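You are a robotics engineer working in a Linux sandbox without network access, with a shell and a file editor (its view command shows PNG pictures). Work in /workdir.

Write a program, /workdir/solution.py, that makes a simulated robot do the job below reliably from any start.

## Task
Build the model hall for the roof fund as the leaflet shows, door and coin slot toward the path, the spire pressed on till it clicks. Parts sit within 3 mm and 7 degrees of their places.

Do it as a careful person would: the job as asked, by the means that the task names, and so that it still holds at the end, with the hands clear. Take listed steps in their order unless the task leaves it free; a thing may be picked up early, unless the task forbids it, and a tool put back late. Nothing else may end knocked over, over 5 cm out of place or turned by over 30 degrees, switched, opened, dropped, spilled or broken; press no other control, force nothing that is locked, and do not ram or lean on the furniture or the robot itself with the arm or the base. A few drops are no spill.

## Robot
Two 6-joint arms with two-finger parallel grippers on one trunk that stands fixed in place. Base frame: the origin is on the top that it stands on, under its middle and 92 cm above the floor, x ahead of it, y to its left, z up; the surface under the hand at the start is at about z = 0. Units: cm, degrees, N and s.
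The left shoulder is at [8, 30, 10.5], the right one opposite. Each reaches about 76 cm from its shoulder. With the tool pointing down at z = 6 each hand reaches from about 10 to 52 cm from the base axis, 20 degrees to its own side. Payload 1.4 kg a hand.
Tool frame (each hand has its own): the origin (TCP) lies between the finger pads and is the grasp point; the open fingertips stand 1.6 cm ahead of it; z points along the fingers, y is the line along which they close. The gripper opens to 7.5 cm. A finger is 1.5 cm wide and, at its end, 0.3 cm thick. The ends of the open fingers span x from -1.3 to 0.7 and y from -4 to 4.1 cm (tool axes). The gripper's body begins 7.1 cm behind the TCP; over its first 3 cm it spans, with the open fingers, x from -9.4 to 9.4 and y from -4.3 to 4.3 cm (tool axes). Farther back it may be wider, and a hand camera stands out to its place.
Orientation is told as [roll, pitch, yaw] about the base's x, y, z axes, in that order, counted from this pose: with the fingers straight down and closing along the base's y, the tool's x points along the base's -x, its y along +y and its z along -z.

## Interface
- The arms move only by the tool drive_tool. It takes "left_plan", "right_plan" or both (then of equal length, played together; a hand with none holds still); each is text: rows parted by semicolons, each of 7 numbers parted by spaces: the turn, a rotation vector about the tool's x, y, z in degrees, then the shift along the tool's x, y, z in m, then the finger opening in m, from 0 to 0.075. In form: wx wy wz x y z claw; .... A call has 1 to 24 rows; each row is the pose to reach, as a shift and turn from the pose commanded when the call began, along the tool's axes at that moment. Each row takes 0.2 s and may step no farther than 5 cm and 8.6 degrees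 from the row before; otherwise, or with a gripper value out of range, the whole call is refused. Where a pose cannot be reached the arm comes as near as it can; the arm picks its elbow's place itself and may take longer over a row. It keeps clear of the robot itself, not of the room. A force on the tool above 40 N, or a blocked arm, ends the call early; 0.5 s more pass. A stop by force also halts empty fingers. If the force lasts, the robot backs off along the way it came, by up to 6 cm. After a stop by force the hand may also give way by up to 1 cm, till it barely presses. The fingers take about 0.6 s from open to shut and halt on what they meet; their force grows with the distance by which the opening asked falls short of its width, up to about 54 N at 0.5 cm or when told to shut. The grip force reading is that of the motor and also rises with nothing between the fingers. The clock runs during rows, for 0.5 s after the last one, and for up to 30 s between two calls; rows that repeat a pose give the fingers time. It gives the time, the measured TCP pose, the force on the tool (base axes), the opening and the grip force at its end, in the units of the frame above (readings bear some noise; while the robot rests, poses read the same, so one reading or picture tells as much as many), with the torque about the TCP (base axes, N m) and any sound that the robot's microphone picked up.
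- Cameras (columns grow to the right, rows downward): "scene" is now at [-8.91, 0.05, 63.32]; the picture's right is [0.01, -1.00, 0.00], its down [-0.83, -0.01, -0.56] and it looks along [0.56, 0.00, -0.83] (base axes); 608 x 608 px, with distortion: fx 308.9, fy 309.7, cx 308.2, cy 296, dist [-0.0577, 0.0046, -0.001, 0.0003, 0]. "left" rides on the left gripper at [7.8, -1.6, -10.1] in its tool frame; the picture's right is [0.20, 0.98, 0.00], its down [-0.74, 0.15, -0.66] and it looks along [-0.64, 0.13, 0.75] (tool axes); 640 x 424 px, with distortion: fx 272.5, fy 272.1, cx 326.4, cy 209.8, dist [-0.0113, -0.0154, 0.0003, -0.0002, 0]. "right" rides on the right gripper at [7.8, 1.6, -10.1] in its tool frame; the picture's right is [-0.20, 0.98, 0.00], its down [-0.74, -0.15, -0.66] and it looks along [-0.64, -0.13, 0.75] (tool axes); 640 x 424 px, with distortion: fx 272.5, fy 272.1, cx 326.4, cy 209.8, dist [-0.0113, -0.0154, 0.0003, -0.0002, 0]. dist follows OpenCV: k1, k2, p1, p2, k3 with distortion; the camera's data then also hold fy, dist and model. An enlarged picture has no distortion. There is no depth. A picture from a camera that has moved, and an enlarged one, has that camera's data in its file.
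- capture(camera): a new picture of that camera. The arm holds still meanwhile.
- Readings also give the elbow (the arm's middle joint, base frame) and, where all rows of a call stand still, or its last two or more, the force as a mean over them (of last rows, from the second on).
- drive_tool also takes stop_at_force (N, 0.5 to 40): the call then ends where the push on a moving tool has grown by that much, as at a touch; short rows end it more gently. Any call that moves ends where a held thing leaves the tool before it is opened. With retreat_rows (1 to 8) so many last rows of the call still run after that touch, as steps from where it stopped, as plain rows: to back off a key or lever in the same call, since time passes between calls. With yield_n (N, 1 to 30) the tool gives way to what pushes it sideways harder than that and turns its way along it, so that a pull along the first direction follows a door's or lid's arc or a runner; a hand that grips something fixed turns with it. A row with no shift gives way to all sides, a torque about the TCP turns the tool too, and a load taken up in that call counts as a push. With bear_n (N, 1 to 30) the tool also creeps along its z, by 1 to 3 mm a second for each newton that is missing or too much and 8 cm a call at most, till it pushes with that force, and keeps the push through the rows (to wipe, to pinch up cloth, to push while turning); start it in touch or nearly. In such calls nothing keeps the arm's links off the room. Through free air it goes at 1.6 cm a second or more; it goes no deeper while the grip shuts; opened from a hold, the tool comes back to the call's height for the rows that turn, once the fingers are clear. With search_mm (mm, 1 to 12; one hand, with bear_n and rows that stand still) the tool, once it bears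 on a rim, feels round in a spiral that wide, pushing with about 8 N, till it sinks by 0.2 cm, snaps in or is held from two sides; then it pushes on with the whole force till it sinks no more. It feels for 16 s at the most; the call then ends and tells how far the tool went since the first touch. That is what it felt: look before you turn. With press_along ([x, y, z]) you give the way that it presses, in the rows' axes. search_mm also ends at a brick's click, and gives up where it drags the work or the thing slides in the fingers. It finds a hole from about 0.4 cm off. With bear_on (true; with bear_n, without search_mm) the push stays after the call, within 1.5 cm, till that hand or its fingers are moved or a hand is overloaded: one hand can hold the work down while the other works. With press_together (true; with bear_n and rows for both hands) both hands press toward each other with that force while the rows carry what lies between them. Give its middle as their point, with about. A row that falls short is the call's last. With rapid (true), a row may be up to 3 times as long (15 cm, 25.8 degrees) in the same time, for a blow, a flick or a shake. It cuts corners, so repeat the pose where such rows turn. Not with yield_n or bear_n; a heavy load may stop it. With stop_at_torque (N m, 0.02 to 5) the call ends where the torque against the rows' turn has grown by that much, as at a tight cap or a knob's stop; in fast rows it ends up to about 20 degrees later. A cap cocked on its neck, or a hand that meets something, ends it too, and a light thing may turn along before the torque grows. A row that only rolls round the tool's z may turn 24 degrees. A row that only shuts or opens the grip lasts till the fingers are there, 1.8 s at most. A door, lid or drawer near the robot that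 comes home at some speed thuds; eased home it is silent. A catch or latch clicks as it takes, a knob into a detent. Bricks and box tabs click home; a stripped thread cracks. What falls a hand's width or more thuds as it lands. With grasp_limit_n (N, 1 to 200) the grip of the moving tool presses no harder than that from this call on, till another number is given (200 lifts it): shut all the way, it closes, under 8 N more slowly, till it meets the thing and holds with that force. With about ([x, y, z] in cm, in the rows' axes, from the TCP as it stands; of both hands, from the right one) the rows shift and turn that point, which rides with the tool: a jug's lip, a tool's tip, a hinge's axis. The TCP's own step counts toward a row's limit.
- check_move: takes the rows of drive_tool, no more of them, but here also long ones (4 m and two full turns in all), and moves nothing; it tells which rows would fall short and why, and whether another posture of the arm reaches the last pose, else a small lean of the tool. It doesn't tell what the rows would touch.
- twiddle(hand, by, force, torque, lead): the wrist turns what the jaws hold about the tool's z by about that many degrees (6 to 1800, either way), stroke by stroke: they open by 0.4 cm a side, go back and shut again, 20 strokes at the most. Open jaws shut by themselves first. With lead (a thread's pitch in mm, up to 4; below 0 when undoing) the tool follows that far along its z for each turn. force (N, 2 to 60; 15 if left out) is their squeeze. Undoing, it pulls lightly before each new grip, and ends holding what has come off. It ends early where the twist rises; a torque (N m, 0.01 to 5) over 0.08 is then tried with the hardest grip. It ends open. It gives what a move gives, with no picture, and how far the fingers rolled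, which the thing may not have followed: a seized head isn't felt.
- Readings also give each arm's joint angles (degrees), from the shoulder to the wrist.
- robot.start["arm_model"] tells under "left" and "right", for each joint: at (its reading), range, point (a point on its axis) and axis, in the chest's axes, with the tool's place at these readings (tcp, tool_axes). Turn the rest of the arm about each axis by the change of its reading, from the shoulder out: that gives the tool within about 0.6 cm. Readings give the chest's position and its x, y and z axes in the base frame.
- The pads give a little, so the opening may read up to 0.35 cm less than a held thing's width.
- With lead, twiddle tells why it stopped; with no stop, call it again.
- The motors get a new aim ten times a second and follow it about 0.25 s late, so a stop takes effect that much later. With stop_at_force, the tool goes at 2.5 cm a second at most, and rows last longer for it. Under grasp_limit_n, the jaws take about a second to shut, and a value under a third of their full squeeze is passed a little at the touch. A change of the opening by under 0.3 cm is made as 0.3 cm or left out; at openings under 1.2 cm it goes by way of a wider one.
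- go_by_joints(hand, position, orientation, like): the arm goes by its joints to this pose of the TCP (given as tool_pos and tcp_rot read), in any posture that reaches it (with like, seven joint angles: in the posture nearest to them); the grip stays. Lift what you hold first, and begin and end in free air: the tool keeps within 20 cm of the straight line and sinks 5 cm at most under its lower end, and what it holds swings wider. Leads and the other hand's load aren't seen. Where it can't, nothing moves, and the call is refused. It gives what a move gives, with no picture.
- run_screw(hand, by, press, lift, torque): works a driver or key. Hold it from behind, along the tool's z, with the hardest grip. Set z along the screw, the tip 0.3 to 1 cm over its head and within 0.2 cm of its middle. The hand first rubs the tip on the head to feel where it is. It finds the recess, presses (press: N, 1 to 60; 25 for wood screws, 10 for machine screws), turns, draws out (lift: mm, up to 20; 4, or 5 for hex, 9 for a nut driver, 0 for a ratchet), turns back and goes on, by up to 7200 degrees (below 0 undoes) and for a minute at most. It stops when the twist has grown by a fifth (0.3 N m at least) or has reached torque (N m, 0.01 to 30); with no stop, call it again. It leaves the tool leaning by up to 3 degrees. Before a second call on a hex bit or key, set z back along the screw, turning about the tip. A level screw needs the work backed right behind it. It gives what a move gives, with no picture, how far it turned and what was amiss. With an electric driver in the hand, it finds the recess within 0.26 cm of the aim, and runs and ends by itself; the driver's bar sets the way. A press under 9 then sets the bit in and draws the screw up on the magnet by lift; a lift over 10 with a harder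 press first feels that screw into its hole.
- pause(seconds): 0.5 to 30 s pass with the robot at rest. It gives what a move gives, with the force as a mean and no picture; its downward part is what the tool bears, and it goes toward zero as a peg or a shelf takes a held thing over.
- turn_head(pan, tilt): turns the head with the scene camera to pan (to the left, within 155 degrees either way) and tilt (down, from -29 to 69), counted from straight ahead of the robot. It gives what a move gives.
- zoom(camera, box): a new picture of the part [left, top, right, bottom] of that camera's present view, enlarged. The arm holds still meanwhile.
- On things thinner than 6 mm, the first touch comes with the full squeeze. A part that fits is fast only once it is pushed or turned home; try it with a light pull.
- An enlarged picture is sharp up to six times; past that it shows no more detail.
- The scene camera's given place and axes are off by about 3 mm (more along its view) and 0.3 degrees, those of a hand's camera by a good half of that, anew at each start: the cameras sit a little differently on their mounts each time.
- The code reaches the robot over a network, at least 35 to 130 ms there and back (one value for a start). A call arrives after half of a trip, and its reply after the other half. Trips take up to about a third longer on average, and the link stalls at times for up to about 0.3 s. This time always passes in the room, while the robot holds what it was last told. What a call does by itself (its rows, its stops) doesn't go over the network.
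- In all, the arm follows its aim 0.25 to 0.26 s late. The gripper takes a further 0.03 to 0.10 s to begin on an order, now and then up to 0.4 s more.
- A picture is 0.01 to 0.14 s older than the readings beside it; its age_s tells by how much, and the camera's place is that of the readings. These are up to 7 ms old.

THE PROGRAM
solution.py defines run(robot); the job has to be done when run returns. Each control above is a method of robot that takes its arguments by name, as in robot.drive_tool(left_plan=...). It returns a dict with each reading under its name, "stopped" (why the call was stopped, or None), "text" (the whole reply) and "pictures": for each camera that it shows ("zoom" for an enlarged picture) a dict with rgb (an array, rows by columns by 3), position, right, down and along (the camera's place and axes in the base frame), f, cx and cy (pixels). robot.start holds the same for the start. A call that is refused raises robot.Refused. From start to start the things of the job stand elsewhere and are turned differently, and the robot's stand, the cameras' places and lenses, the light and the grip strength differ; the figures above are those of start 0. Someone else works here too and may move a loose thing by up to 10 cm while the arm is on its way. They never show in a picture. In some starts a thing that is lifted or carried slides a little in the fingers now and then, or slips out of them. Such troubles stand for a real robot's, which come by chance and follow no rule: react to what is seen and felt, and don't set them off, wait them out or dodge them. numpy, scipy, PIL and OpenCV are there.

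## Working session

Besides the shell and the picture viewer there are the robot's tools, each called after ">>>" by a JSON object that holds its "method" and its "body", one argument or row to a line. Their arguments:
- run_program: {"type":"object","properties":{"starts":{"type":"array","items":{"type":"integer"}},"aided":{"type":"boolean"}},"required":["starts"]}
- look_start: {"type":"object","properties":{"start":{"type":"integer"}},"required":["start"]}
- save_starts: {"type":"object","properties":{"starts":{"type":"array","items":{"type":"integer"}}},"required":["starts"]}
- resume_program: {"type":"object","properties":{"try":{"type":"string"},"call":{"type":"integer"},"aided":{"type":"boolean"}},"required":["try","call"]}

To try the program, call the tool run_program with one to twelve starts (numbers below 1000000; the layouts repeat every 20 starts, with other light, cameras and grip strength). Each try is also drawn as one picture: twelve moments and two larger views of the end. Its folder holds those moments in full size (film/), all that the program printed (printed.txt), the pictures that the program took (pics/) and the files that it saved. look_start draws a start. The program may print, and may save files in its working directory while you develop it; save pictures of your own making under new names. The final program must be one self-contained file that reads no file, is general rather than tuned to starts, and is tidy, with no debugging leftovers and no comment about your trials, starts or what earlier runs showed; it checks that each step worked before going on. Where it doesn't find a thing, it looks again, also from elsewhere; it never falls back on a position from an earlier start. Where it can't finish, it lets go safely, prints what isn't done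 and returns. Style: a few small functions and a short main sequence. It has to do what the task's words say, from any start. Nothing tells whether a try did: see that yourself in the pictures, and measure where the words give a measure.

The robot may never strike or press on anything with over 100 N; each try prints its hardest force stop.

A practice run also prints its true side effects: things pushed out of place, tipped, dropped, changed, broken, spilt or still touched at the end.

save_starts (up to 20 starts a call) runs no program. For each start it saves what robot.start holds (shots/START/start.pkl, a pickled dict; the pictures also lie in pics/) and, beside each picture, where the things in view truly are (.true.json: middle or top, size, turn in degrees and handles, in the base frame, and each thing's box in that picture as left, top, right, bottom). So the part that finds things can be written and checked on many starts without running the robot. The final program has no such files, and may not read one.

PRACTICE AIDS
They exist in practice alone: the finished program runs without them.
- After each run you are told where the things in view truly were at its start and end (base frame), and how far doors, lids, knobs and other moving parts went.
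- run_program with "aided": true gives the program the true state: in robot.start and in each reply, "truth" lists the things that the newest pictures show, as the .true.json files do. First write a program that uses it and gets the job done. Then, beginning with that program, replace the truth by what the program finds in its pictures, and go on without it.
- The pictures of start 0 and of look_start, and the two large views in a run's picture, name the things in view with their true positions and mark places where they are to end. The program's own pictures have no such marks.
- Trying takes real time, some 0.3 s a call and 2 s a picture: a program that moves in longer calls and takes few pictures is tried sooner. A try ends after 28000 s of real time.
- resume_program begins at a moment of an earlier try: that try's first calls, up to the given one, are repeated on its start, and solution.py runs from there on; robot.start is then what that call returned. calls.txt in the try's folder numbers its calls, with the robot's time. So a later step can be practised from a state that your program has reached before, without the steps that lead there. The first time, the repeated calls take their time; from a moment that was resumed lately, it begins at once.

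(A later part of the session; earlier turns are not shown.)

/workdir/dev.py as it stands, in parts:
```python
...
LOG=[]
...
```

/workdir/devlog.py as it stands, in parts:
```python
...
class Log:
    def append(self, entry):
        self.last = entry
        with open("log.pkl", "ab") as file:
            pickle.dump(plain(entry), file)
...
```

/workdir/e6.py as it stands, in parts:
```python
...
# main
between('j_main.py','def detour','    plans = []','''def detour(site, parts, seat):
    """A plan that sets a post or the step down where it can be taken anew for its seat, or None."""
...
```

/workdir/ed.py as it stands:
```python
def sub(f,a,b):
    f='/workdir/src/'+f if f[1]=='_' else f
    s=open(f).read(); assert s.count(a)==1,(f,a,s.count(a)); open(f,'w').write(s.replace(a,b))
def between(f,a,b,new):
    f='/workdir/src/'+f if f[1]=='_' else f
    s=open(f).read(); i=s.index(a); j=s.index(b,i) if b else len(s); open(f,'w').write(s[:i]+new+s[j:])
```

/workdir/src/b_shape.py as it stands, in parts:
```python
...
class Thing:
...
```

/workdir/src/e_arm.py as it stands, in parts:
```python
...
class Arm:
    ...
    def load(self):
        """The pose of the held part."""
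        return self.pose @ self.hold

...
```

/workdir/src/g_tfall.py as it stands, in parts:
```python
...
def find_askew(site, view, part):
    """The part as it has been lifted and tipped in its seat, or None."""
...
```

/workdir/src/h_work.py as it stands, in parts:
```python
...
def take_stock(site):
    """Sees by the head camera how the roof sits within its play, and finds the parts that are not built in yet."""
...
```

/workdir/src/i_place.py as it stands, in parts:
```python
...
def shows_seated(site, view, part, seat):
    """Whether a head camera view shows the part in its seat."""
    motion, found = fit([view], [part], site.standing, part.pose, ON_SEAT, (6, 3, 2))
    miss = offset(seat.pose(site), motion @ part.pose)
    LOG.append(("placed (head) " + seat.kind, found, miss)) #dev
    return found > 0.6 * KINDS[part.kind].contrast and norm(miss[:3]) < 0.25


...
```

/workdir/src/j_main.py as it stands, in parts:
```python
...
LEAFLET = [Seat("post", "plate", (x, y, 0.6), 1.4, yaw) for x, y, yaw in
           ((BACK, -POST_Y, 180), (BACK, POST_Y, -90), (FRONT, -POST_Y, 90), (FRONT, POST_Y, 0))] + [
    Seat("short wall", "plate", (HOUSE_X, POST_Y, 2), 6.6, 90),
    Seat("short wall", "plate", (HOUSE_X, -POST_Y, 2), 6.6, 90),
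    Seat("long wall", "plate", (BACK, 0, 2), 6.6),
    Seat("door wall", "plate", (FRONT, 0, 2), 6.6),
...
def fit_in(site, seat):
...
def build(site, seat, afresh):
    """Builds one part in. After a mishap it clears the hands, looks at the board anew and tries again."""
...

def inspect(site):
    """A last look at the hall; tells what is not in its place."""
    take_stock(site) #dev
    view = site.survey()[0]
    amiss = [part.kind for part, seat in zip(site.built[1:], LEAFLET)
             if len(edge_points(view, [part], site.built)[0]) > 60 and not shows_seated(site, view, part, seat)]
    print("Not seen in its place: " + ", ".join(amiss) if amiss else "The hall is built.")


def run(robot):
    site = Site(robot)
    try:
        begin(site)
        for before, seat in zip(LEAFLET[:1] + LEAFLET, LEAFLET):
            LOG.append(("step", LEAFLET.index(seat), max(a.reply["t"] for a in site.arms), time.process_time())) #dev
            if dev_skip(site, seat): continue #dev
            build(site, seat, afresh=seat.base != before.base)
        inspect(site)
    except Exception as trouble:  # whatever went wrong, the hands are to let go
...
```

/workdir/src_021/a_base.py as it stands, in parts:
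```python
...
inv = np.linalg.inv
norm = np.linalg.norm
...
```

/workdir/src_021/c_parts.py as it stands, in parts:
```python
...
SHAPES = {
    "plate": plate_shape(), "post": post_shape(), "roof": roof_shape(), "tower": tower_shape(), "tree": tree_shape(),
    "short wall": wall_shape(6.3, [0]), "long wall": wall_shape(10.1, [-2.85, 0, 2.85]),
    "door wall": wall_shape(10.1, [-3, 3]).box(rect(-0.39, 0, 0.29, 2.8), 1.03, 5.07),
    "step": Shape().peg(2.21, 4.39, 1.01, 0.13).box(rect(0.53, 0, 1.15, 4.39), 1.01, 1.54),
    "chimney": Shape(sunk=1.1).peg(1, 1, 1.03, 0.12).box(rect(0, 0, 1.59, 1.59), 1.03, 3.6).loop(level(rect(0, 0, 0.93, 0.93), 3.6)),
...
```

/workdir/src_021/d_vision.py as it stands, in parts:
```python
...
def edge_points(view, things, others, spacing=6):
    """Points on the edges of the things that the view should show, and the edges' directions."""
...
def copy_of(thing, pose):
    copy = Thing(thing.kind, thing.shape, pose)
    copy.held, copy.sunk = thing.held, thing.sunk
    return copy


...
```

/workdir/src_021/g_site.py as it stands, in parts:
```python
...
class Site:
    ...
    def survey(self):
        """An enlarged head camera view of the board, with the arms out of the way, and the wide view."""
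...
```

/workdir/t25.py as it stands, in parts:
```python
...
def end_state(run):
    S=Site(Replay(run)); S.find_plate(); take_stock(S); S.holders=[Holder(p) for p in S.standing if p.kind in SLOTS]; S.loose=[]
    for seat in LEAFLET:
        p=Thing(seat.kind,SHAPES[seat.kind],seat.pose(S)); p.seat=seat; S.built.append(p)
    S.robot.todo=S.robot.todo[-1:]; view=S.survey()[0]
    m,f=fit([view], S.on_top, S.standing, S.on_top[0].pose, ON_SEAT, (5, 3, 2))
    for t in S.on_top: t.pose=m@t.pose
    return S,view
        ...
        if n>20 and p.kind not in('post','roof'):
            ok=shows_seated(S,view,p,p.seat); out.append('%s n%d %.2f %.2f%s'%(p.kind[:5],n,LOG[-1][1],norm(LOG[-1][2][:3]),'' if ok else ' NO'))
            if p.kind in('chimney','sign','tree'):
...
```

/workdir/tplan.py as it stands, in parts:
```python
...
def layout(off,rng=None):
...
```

```bash
cd /workdir && cat src/i_place.py devrun.py tplan.py t23.py
```

```text
# ---------------------------------------------------------------- placing

def sight(site, arm, seat, close=False):
    """Looks at the held part and its seat; gives the part's pose at the mouth of the seat."""
    mouth, corners = raised(seat.pose(site), seat.depth), arm.part.shape.outline
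    about = np.vstack([apply(arm.load, corners), apply(raised(mouth, -0.6), corners)])
    views = site.look(arm, about if close else None, seat.marks(site))
    for mate in seat.mates(site) if close else []:
        site.refit(arm, views, mate, *((ON_SEAT, (6, 4, 2)) if seat.in_holder else (BUILT_IN, (3, 2))))
    site.check_hold(arm, views)
    return raised(seat.pose(site), seat.depth)


def side_miss(arm, mouth):
    """How far the held part's foot would miss the mouth if the shoulder lowered it."""
    turn = (mouth[2, 3] - arm.load[2, 3]) / arm.forward(arm.joints)[1][2, 1]
    there = arm.forward(arm.joints + arm.error + SHOULDER * turn)[0] @ arm.hold
    foot = arm.part.foot * (KINDS[arm.part.kind].period > 1)
    LOG.append(("miss", offset(there, mouth), arm.load[2, 3] - mouth[2, 3])) #dev
    return norm((apply(there, foot) - apply(mouth, foot))[:, :2], axis=1).max()


def line_up(site, arm, seat, bias):
    """Brings the held part over the mouth of its seat, so that the shoulder alone can put it in."""
    for _ in range(5):
        mouth = bias @ sight(site, arm, seat, close=True)
        height, miss = arm.load[2, 3] - mouth[2, 3], side_miss(arm, mouth)
        if miss < 0.07 and height < 1.5:
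            break
        if miss > 0.4 or not 0.35 < height < 1.5:
            arm.settle(arm.reach(arm.over(mouth @ inv(arm.hold), 1.0)))
        for _ in range(3):
            if side_miss(arm, mouth) > 0.045:
                arm.settle(arm.trim(mouth), WRIST)
    return mouth


def enter(site, arm, seat):
    """Gets the held part's foot into its seat. A picture tells least about the way along the line of sight,
    so that is where it tries next if the foot stalls on the rim."""
    way, ray, side = min(seat.depth, 0.6), unit((arm.load - arm.pose @ arm.mount)[:3, 3] * (1, 1, 0)), 0
    for bias in (0, 0.13, -0.13, 0.26, -0.26):
        mouth = line_up(site, arm, seat, frame(ray * bias * side))
        arm.dip(arm.load[2, 3] - mouth[2, 3] + way)
        for force in (5, 8, 11):
            if mouth[2, 3] - arm.load[2, 3] < 0.7 * way:
                arm.push(force)
                LOG.append(("pushed", force, mouth[2, 3] - arm.load[2, 3], arm.force)) #dev
        arm.relax()
        mouth = sight(site, arm, seat, close=True)
        sunk = mouth[2, 3] - arm.load[2, 3]
        LOG.append(("entered", offset(mouth, arm.load))) #dev
        if sunk > 0.7 * way - 0.1:
            return
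        side = side or np.sign(sunk - 0.05)
        arm.dip(-0.9)
    raise Trouble(f"the {seat.kind} did not go into its place")


def lower(site, arm, seat):
    """Slides the held part home, with a tremor where it sticks."""
    height, stuck = arm.load[2, 3] - seat.pose(site)[2, 3], 0
    while height > 0.08 and stuck < (4 if height > 0.3 else 2 if height > 0.15 else 1):
        if stuck:
            arm.push(2 + 2 * stuck)
            arm.relax()
        else:
            arm.glide(raised(seat.pose(site), max(height - 2.2, -0.2)) @ inv(arm.hold), pace=0.2)
        site.look(arm, needed=False)
        LOG.append(("lowered", offset(seat.pose(site), arm.load), stuck)) #dev
        before, height = height, arm.load[2, 3] - seat.pose(site)[2, 3]
        stuck = stuck + 1 if height > before - 0.1 else 0
    if height > 0.6:
        raise Trouble(f"the {seat.kind} sticks on its way in")


def press(arm):
    """Presses the held part down, harder and harder, till it clicks."""
    for force in (6, 10, 13, 16, 19, 22, 24, 26, 28, 30, 30):
        if not arm.clicked:
            arm.push(force)
            LOG.append(("pressed", arm.clicked, force, arm.force)) #dev
    arm.relax()
    if not arm.clicked:
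        raise Trouble(f"the {arm.part.kind} did not click")


def release(arm, width):
    """Opens the fingers and lifts them clear of the part."""
    part, grasp = arm.part, inv(arm.hold)
    arm.relax()
    part.pose = arm.load
    arm.part, part.held, arm.sag = None, False, SAG.copy()
    arm.grip(width + 1)
    arm.rise(clear_height(part, part.pose, grasp))


def shows_seated(site, view, part, seat):
    """Whether a head camera view shows the part in its seat."""
    motion, found = fit([view], [part], site.standing, part.pose, ON_SEAT, (6, 3, 2))
    miss = offset(seat.pose(site), motion @ part.pose)
    LOG.append(("placed (head) " + seat.kind, found, miss)) #dev
    return found > 0.6 * KINDS[part.kind].contrast and norm(miss[:3]) < 0.25


def check_facing(site, part):
    """Sees whether a part that had fallen stands the right way round."""
    guesses = lookalikes(part)
    best = likeliest(site, site.survey()[0], guesses)
    if best is not guesses[0]:
        part.pose = best.pose
        raise Trouble(f"the {part.kind} faces the wrong way")


def check_seated(site, arm, part, seat):
    """Sees whether the part has come to rest in its seat: by the hand camera and, if that leaves doubt, by the head camera."""
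    views, seen_at = site.look(arm, part.outline, seat.marks(site), needed=False), part.pose
    part.sunk = part.shape.sunk if seat.depth else 0
    if seat.in_holder or not seat.depth:
        part.strayed = not see(site, arm, views, part)
        if part.strayed:
            raise Trouble(f"the {part.kind} did not stay where it was put")
        return
    part.pose = seat.pose(site)
    shows = site.refit(arm, views, part, SEATED) > 0.55
    miss, seen_at = offset(seat.nominal(site), part.pose), part.pose if shows else seen_at
    LOG.append(("placed " + seat.kind, LOG.last[3], miss)) #dev
    part.pose = seat.pose(site)
    if arm.clicked or shows and norm(miss[:3]) < 0.25 and norm(miss[3:5]) < 2.5 * DEG:
        site.refit(arm, views, part, BUILT_IN, (5, 3, 2))
    elif not shows_seated(site, site.survey()[0], part, seat):
        part.pose = seen_at
        raise Trouble(f"the {seat.kind} does not sit in its place")


def place(site, arm, seat, width):
    part = arm.part
    site.check_hold(arm, site.look(arm, needed=False))
    site.approach(arm, arm.above(raised(seat.pose(site), seat.depth) @ inv(arm.hold), 1))
    mouth = sight(site, arm, seat)
    if arm.load[2, 3] > mouth[2, 3] + 4.5:
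        arm.glide(arm.above(frame(arm.pose[:3, 2] * (-1, -1, 0)) @ mouth @ inv(arm.hold), 3), pace=0.6)
        mouth = sight(site, arm, seat)
    arm.glide(arm.over(mouth @ inv(arm.hold), 1.0), pace=0.5)
    if seat.depth:
        enter(site, arm, seat)
    lower(site, arm, seat)
    if seat.base == "tower":
        press(arm)
    arm.clicked &= seat.base == "tower"
    release(arm, width)
    check_seated(site, arm, part, seat)


def withdraw(site, arm, seat):
    """Takes the held part back out of a seat that it may be in."""
    arm.relax()
    height = seat.pose(site)[2, 3] + seat.depth + 1.5 - arm.load[2, 3]
    arm.rise(np.clip(height, 0.5, seat.depth + 1.5))


def set_down(site, arm, seat, width):
    """Lowers the held part onto a seat as well as it is known to lie in the fingers, and lets go."""
    goal = seat.pose(site) @ inv(arm.hold)
    site.approach(arm, arm.above(goal, seat.depth + 1))
    site.look(arm, needed=False)
    arm.glide(arm.above(goal, seat.depth + 1))
    site.look(arm, needed=False)
    arm.glide(goal, pace=0.2)
    release(arm, width)


def lower_to_rest(site, arm):
    """Lowers the held part straight down till it bears on something."""
    with contextlib.suppress(Trouble):
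        for _ in range(25):
            if site.gaps(apply(arm.load, arm.part.shape.outline), site.standing).min() < 0.2:
                break
            arm.dip(0.8)

DROP = []
def dev_skip(site, seat):
    key = site.robot.start["left_tool_pos"] + site.robot.start["right_tool_pos"]
    todo, drops = next((job for pos, job in PARTS if norm(np.array(pos) - key) < 0.03), (range(15), DROPS))
    if todo == range(15) and drops == "random":
        rng = np.random.default_rng(int(abs(np.array(key)).sum() * 100))
        drops = [rng.choice([0, 1, 2, 3, 4, 5, 7]), rng.choice([8, 10, 11, 12]), rng.choice([10, 11, 13, 14])]
    if LEAFLET.index(seat) == 9 and 9 not in todo and (10 in todo or 11 in todo):
        roof = next(p for p in site.loose if p.kind == "roof"); site.loose.remove(roof); site.built.append(roof)
    DROP[:] = [1] * (LEAFLET.index(seat) in drops)
    return LEAFLET.index(seat) not in todo
_place = place
def place(site, arm, seat, width):
    if DROP:
        DROP.clear()
        h = 4 + 3 * (arm.reply["t"] * 7.3 % 1)
        up = arm.command - SHOULDER * h / -arm.forward(arm.joints)[1][2, 1]
        arm.drive([up])
        with contextlib.suppress(Trouble):
            arm.drive([up - SHOULDER * 8 * DEG], width + 1.5)
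        raise Trouble(f"PRACTICE DROP of the {seat.kind}")
    _place(site, arm, seat, width)
_build = build
def build(site, seat, afresh):
    try:
        _build(site, seat, afresh)
    except Trouble as trouble:
        if not PARTS or seat.kind == "post": raise
        print("FAILED", trouble)
        clear_hands(site)
_run = run
def run(robot):
    try:
        _run(robot)
    except Exception:
        print(traceback.format_exc()[-300:])
        LOG.append(("trouble", traceback.format_exc()))
from dev import *
import dev
def layout(off,rng=None):
    class R: start=pickle.load(open('shots/0/start.pkl','rb'))
    S=Site(R); S.ground=2; S.board=np.array([[19.9,36.6],[19.9,-26.1],[53.4,-26.1],[53.4,36.6]])+off
    mk=lambda k,x,y:Thing(k,SHAPES[k],upright(x+off[0],y+off[1],2))
    S.plate=mk('plate',29.3,5.2); S.built=[S.plate]
    S.loose=[mk(*a) for a in [('post',23.8,-9.8),('post',23.8,-15.3),('post',29.3,-9.8),('post',29.3,-15.3),('door wall',23.8,25.2),('long wall',29.8,25.2),('short wall',35.8,21.2),('short wall',35.8,30.7),('roof',44.3,-15.3),('tower',45.8,31.2),('chimney',45.8,19.2),('step',45.8,11.2),('sign',23.8,-21.8),('tree',30.3,-21.8),('spire',45.8,25.2)]]
    S.holders=[Holder(p) for p in S.standing if p.kind in SLOTS]
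    if rng is not None:
        for a in S.arms:
            a.fault=rng.normal(0,1,18)*FAULTS; a.tool_fault,a.room_fault=(twist(s,np.zeros(3)) for s in a.fault[6:].reshape(2,6))
    return S
def clear(self,goal,height):
    above,below=self.posture(self.above(goal,height)),self.posture(goal)
    CALLS[0]+=1
    for q in list(np.linspace(PARKED,above,6))+[below]:
        W=apply(self.forward(q)[0],hand_points(self,7.5))
        if norm(W[:,:2],axis=1).min()<5.5 or min(norm(W[W[:,2]<25,:2]-a.pivots[0,:2],axis=1).min(initial=99) for a in (self,self.other))<7.5: return False
    return True
CALLS=[0]; Arm.keeps_clear=clear; Site.park=lambda *a:None
T=[time.time()]
def fake(S,p,a,g,w,seat):
    ang=lambda P:(np.arctan2(-P[0,1],P[1,1])/DEG).round(); lean=lambda P:np.arctan2(-P[2,0],-P[2,2])/DEG; P=seat.pose(S)
    print('   %-10s %.1f %s w%.1f lean %.0f->%.0f yaw %.0f->%.0f to'%(p.kind,LOG[-1][1],a.side[0],w,lean(p.pose@g),lean(P@g),ang(p.pose@g),ang(P@g)),'holder' if seat.in_holder else 'd%.1f'%seat.depth,apply(P,p.shape.middle).round(),'%.0fs'%(time.time()-T[0]),CALLS,flush=True)
    p.pose=P; p.sunk=p.shape.sunk if seat.depth else 0; T[0]=time.time()
dev.transfer=fake; dev.check_facing=lambda *a:None
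if __name__=='__main__':
  for off in eval(sys.argv[1]):
    S=layout(np.array(off[:2]),np.random.default_rng(off[2]) if len(off)>2 else None); print(off)
    for seat in LEAFLET[slice(*map(int,sys.argv[2:] or [15]))]:
        try: fit_in(S,seat)
        except Trouble as e: print('   !!!!',e)
from rp import *
def calib(S,run,side):
    arm=[a for a in S.arms if a.side==side][0]; N=[int(f.split('/')[-1][:3]) for f in sorted(glob.glob(f'runs/{run}/pics/*_{side}.png'))][1:5]
    mount=inv(arm.reckon(arm.joints)[0])@View(Replay.start['pictures'][side]).pose
    for n in N:
        v=View(pic(run,n)); keep=arm.fault,arm.tool_fault,arm.room_fault
        arm.fault,arm.tool_fault,arm.room_fault=np.zeros(18),np.eye(4),np.eye(4)
        arm.joints=arm.posture(v.pose@inv(mount)); arm.fault,arm.tool_fault,arm.room_fault=keep
        ok=S.locate(arm,v)
    print(side,ok,S.found,(arm.fault[:6]/DEG).round(1),fmt(arm.fault[6:12]),fmt(arm.fault[12:]),(arm.limits/DEG).round().tolist())
if __name__=='__main__':
    S=replay('021_start64'); calib(S,'021_start64','left'); calib(S,'021_start64','right')
    for seat in LEAFLET[:6]: fit_in(S,seat)
    part=[p for p in S.loose if p.kind=='long wall'][0]; seat=LEAFLET[6]; arm=S.arms[0]
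    for k,(g,w) in enumerate(grasps(part)[:19]):
        lean=leans([part.pose],[g])[0][0,0]
        print(arm.side[0],k//19,'%3.0f'%lean,'| pick',why(S,arm,part,part.pose,1,g,w+1.6),'| put',*[why(S,arm,part,s.pose(S),s.depth,g,w+1)+' ;' for s in seat.alike()])
```

```bash
cd /workdir && export OMP_NUM_THREADS=1 OPENBLAS_NUM_THREADS=1 && python3 - <<'P'
from ed import *
between('j_main.py','def inspect(site):','def run(robot):','''def inspect(site):
    """A last look at the hall. A small part that has got out of its seat is built in anew."""
    take_stock(site) #dev
    for repairs in (2, 1, 0):
        view = site.survey()[0]
        amiss = [part for part in site.built[1:]
                 if len(edge_points(view, [part], site.built)[0]) > 25 and not shows_seated(site, view, part, part.seat)]
        part = next((part for part in amiss if part.kind in ("chimney", "sign", "tree")), None)
        if not part or not repairs:
            break
        print(f"The {part.kind} is out of its seat.")
        site.built.remove(part)
        site.loose = list(filter(None, [find_askew(site, view, part)]))
        build(site, part.seat, afresh=not site.loose)
    print("Not seen in its place: " + ", ".join(part.kind for part in amiss) if amiss else "The hall is built.")


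''')
P
cat ed.py; sed -n '/^def inspect/,$p' src/j_main.py; cat rp.py; grep -n "class Thing" -A45 src/c_parts.py src/b_shape.py | head -80
```

```text
def sub(f,a,b):
    f='/workdir/src/'+f if f[1]=='_' else f
    s=open(f).read(); assert s.count(a)==1,(f,a,s.count(a)); open(f,'w').write(s.replace(a,b))
def between(f,a,b,new):
    f='/workdir/src/'+f if f[1]=='_' else f
    s=open(f).read(); i=s.index(a); j=s.index(b,i) if b else len(s); open(f,'w').write(s[:i]+new+s[j:])
def inspect(site):
    """A last look at the hall. A small part that has got out of its seat is built in anew."""
    take_stock(site) #dev
    for repairs in (2, 1, 0):
        view = site.survey()[0]
        amiss = [part for part in site.built[1:]
                 if len(edge_points(view, [part], site.built)[0]) > 25 and not shows_seated(site, view, part, part.seat)]
        part = next((part for part in amiss if part.kind in ("chimney", "sign", "tree")), None)
        if not part or not repairs:
            break
        print(f"The {part.kind} is out of its seat.")
        site.built.remove(part)
        site.loose = list(filter(None, [find_askew(site, view, part)]))
        build(site, part.seat, afresh=not site.loose)
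    print("Not seen in its place: " + ", ".join(part.kind for part in amiss) if amiss else "The hall is built.")


def run(robot):
    site = Site(robot)
    try:
        begin(site)
        for before, seat in zip(LEAFLET[:1] + LEAFLET, LEAFLET):
            LOG.append(("step", LEAFLET.index(seat), max(a.reply["t"] for a in site.arms), time.process_time())) #dev
            if dev_skip(site, seat): continue #dev
            build(site, seat, afresh=seat.base != before.base)
        inspect(site)
    except Exception as trouble:  # whatever went wrong, the hands are to let go
        missing = [seat.kind for seat in LEAFLET[len(site.built[1:]):]]
        print(f"Given up: {trouble}. Not built in: {', '.join(missing) or 'nothing'}.")
        with contextlib.suppress(Trouble):
            clear_hands(site)
from t22 import *
def pic(run,n):
    f=glob.glob(f'runs/{run}/pics/{n:03d}_*.png')[0]; d=json.load(open(f[:-3]+'json')); d['rgb']=cv2.imread(f)[...,::-1]; return d
def scenes(run): return [int(f.split('/')[-1][:3]) for f in sorted(glob.glob(f'runs/{run}/pics/*_scene.png'))][1:]
class Replay:
    start=pickle.load(open('shots/0/start.pkl','rb'))
    def __init__(s,run): s.run=run; s.todo=scenes(run)
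    def turn_head(s,**k): pass
    def capture(s,camera): s.n=s.todo.pop(0); return {'pictures':{camera:pic(s.run,s.n)}}
    def zoom(s,camera,box): s.n+=1; return {'pictures':{'zoom':pic(s.run,s.n)}}
def replay(run):
    S=Site(Replay(run)); S.find_plate(); take_stock(S); S.holders=[Holder(p) for p in S.standing if p.kind in SLOTS]; return S
if __name__=='__main__':
    S=replay('021_start64'); print(S.board,S.ground)
    for p in S.standing: print(p.kind,p.pose[:3,3].round(1),'yaw %.0f lean %.1f'%(np.arctan2(p.pose[1,0],p.pose[0,0])/DEG,np.arcsin(p.pose[2,0])/DEG))
    for seat in LEAFLET[:8]: fit_in(S,seat)
src/b_shape.py:91:class Thing:
src/b_shape.py-92-    def __init__(self, kind, shape, pose):
src/b_shape.py-93-        self.kind, self.shape, self.pose = kind, shape, pose
src/b_shape.py-94-        self.held, self.strayed, self.fell, self.sunk, self.seat = False, False, False, shape.sunk, None
src/b_shape.py-95-
src/b_shape.py-96-    @property
src/b_shape.py-97-    def outline(self):
src/b_shape.py-98-        return apply(self.pose, self.shape.outline)
src/b_shape.py-99-
src/b_shape.py-100-    @property
src/b_shape.py-101-    def middle(self):
src/b_shape.py-102-        return apply(self.pose, self.shape.middle)
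src/b_shape.py-103-
src/b_shape.py-104-    @property
src/b_shape.py-105-    def fallen(self):
src/b_shape.py-106-        return self.pose[2, 2] < np.cos(10 * DEG)
src/b_shape.py-107-
src/b_shape.py-108-    @property
src/b_shape.py-109-    def foot(self):
src/b_shape.py-110-        """The corners of the shape on the side that is down."""
src/b_shape.py-111-        return self.shape.outline[self.heights(self.shape.outline) < 0.01]
src/b_shape.py-112-
src/b_shape.py-113-    def gap(self, points):
src/b_shape.py-114-        """About how far the nearest of the points is from the thing, up to 4 cm."""
src/b_shape.py-115-        local = (points - self.pose[:3, 3]) @ self.pose[:3, :3]
src/b_shape.py-116-        near = local[(np.abs(local - self.shape.middle) < self.shape.size / 2 + 4).all(1)]
src/b_shape.py-117-        return min(self.shape.distances(near).min(), 4) if len(near) else 4
src/b_shape.py-118-
src/b_shape.py-119-    def heights(self, points):
src/b_shape.py-120-        """How high points of the shape are over the side that is down."""
src/b_shape.py-121-        up = np.round(self.pose[2, :3])
src/b_shape.py-122-        return points @ up - (self.shape.outline @ up).min()
src/b_shape.py-123-
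src/b_shape.py-124-
src/b_shape.py-125-def hidden(points, eye, things):
src/b_shape.py-126-    """Which points the things hide from the eye."""
src/b_shape.py-127-    covered = np.zeros(len(points), bool)
src/b_shape.py-128-    for thing in things:
src/b_shape.py-129-        back = inv(thing.pose)
src/b_shape.py-130-        start, end = apply(back, points), apply(back, eye)
src/b_shape.py-131-        for planes in thing.shape.solids:
src/b_shape.py-132-            here = start @ planes[:, :3].T + planes[:, 3] + 0.012
src/b_shape.py-133-            there = planes[:, :3] @ end + planes[:, 3] + 0.012
src/b_shape.py-134-            near = np.flatnonzero(~((here > 0) & (there > 0)).any(1))
src/b_shape.py-135-            here = here[near]
src/b_shape.py-136-            cross = here / np.where(here == there, 1e-9, here - there)
```

```bash
cd /workdir && export OMP_NUM_THREADS=1 OPENBLAS_NUM_THREADS=1 && python3 - <<'P'
from ed import *
sub('j_main.py','missing = [seat.kind for seat in LEAFLET[len(site.built[1:]):]]','missing = [seat.kind for seat in LEAFLET if all(part.seat is not seat for part in site.built)]')
P
cat dev.py | head -30
cat > t26.py <<'P'
from t25 import *
for s in sys.argv[1:]:
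    S,view=end_state('021_start'+s); out=[]
    for p in S.built[1:]:
        n=len(edge_points(view,[p],S.built)[0])
        if p.kind in('post','roof','short wall','long wall'):
            ok=n<=25 or shows_seated(S,view,p,p.seat); out.append('%s n%d'%(p.kind[:5],n)+(' %.2f %.2f%s'%(LOG[-1][1],norm(LOG[-1][2][:3]),'' if ok else ' NO') if n>25 else ''))
    print(s,' '.join(out),flush=True)
P
cat > t27.py <<'P'
from tplan import *
pose,plate=pickle.load(open('askew.pkl','rb'))
for off in eval(sys.argv[1]):
    S=layout(np.array(off[:2]),np.random.default_rng(off[2]) if len(off)>2 else None); S.loose=[]; print(off)
    for seat in LEAFLET:
        p=Thing(seat.kind,SHAPES[seat.kind],seat.pose(S)); p.seat=seat; S.built.append(p)
    p=S.built[11]; S.built.remove(p); q=copy_of(p,S.plate.pose@inv(plate)@pose); q.fell,q.sunk=True,0; S.loose=[q]
    try: fit_in(S,p.seat)
    except Trouble as e: print('  !!!',e)
P
(timeout 500 python3 t26.py 61 63 69 71 52 53 54 55 56 57 58 > o1.txt 2>&1 &) ; timeout 500 python3 t27.py "[(0,0),(0,-10,1),(0,5,2),(-5,5,4),(-5,10,3)]"; sleep 45; cat o1.txt
```

```text
import glob,pickle,sys,json,time
exec(''.join(open(f).read() for f in sorted(glob.glob('/workdir/src/[a-z]_*.py'))))
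from mont import mont
LOG=[]
np.set_printoptions(precision=3,suppress=True,linewidth=200)
def overlay(view,things,others=(),z=1,solids=()):
    im=cv2.resize(view.rgb[...,::-1],None,fx=z,fy=z,interpolation=cv2.INTER_CUBIC)
    P,D=edge_points(view,things,others,spacing=5/z)
    for u in view.project(P): cv2.circle(im,tuple(np.round(((u+.5)*z-.5)*16).astype(int)),12,(255,0,255),-1,cv2.LINE_AA,4)
    for t in solids:
        for c in t.shape.corners:
            u=(view.project(apply(t.pose,c))+.5)*z-.5
            cv2.polylines(im,[cv2.convexHull(np.clip(u,-3000,3000).astype(np.int32))],True,(0,255,255),1,cv2.LINE_AA)
    return im
def read_pose(r,h): return frame(r[h+'_tool_pos'],Rotation.from_euler('xyz',r[h+'_tcp_rot'],degrees=True).as_matrix()@np.diag([-1.,1,-1]))
def fmt(d): return np.r_[d[:3],d[3:]/DEG].round(2)
(0, 0)
   chimney    3.6 r w1.6 lean 28->44 yaw 90->90 to d1.0 [34.  0. 16.] 1s [0]
(0, -10, 1)
   chimney    3.5 r w1.6 lean 28->44 yaw 90->90 to d1.0 [ 34. -10.  16.] 1s [0]
(0, 5, 2)
   chimney    3.9 r w1.6 lean 28->44 yaw 90->90 to d1.0 [34.  5. 16.] 1s [0]
(-5, 5, 4)
   chimney    3.7 r w1.6 lean 28->44 yaw 90->90 to d1.0 [29.  5. 16.] 1s [1]
(-5, 10, 3)
   chimney    3.9 r w1.6 lean 28->44 yaw 90->90 to d1.0 [29. 10. 16.] 1s [1]
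61 post n0 post n0 post n27 0.71 0.04 post n25 short n0 short n0 long  n0 roof n391 0.89 0.10
63 post n0 post n0 post n27 0.71 0.05 post n26 0.81 0.05 short n0 short n0 long  n0 roof n391 0.90 0.04
69 post n0 post n0 post n17 post n23 short n0 short n0 long  n0 roof n403 0.92 0.08
71 post n0 post n0 post n17 post n23 short n0 short n0 long  n0 roof n385 0.89 0.13
52 post n0 post n0 post n26 0.84 0.05 post n27 0.67 0.04 short n0 short n0 long  n0 roof n394 0.90 0.06
```

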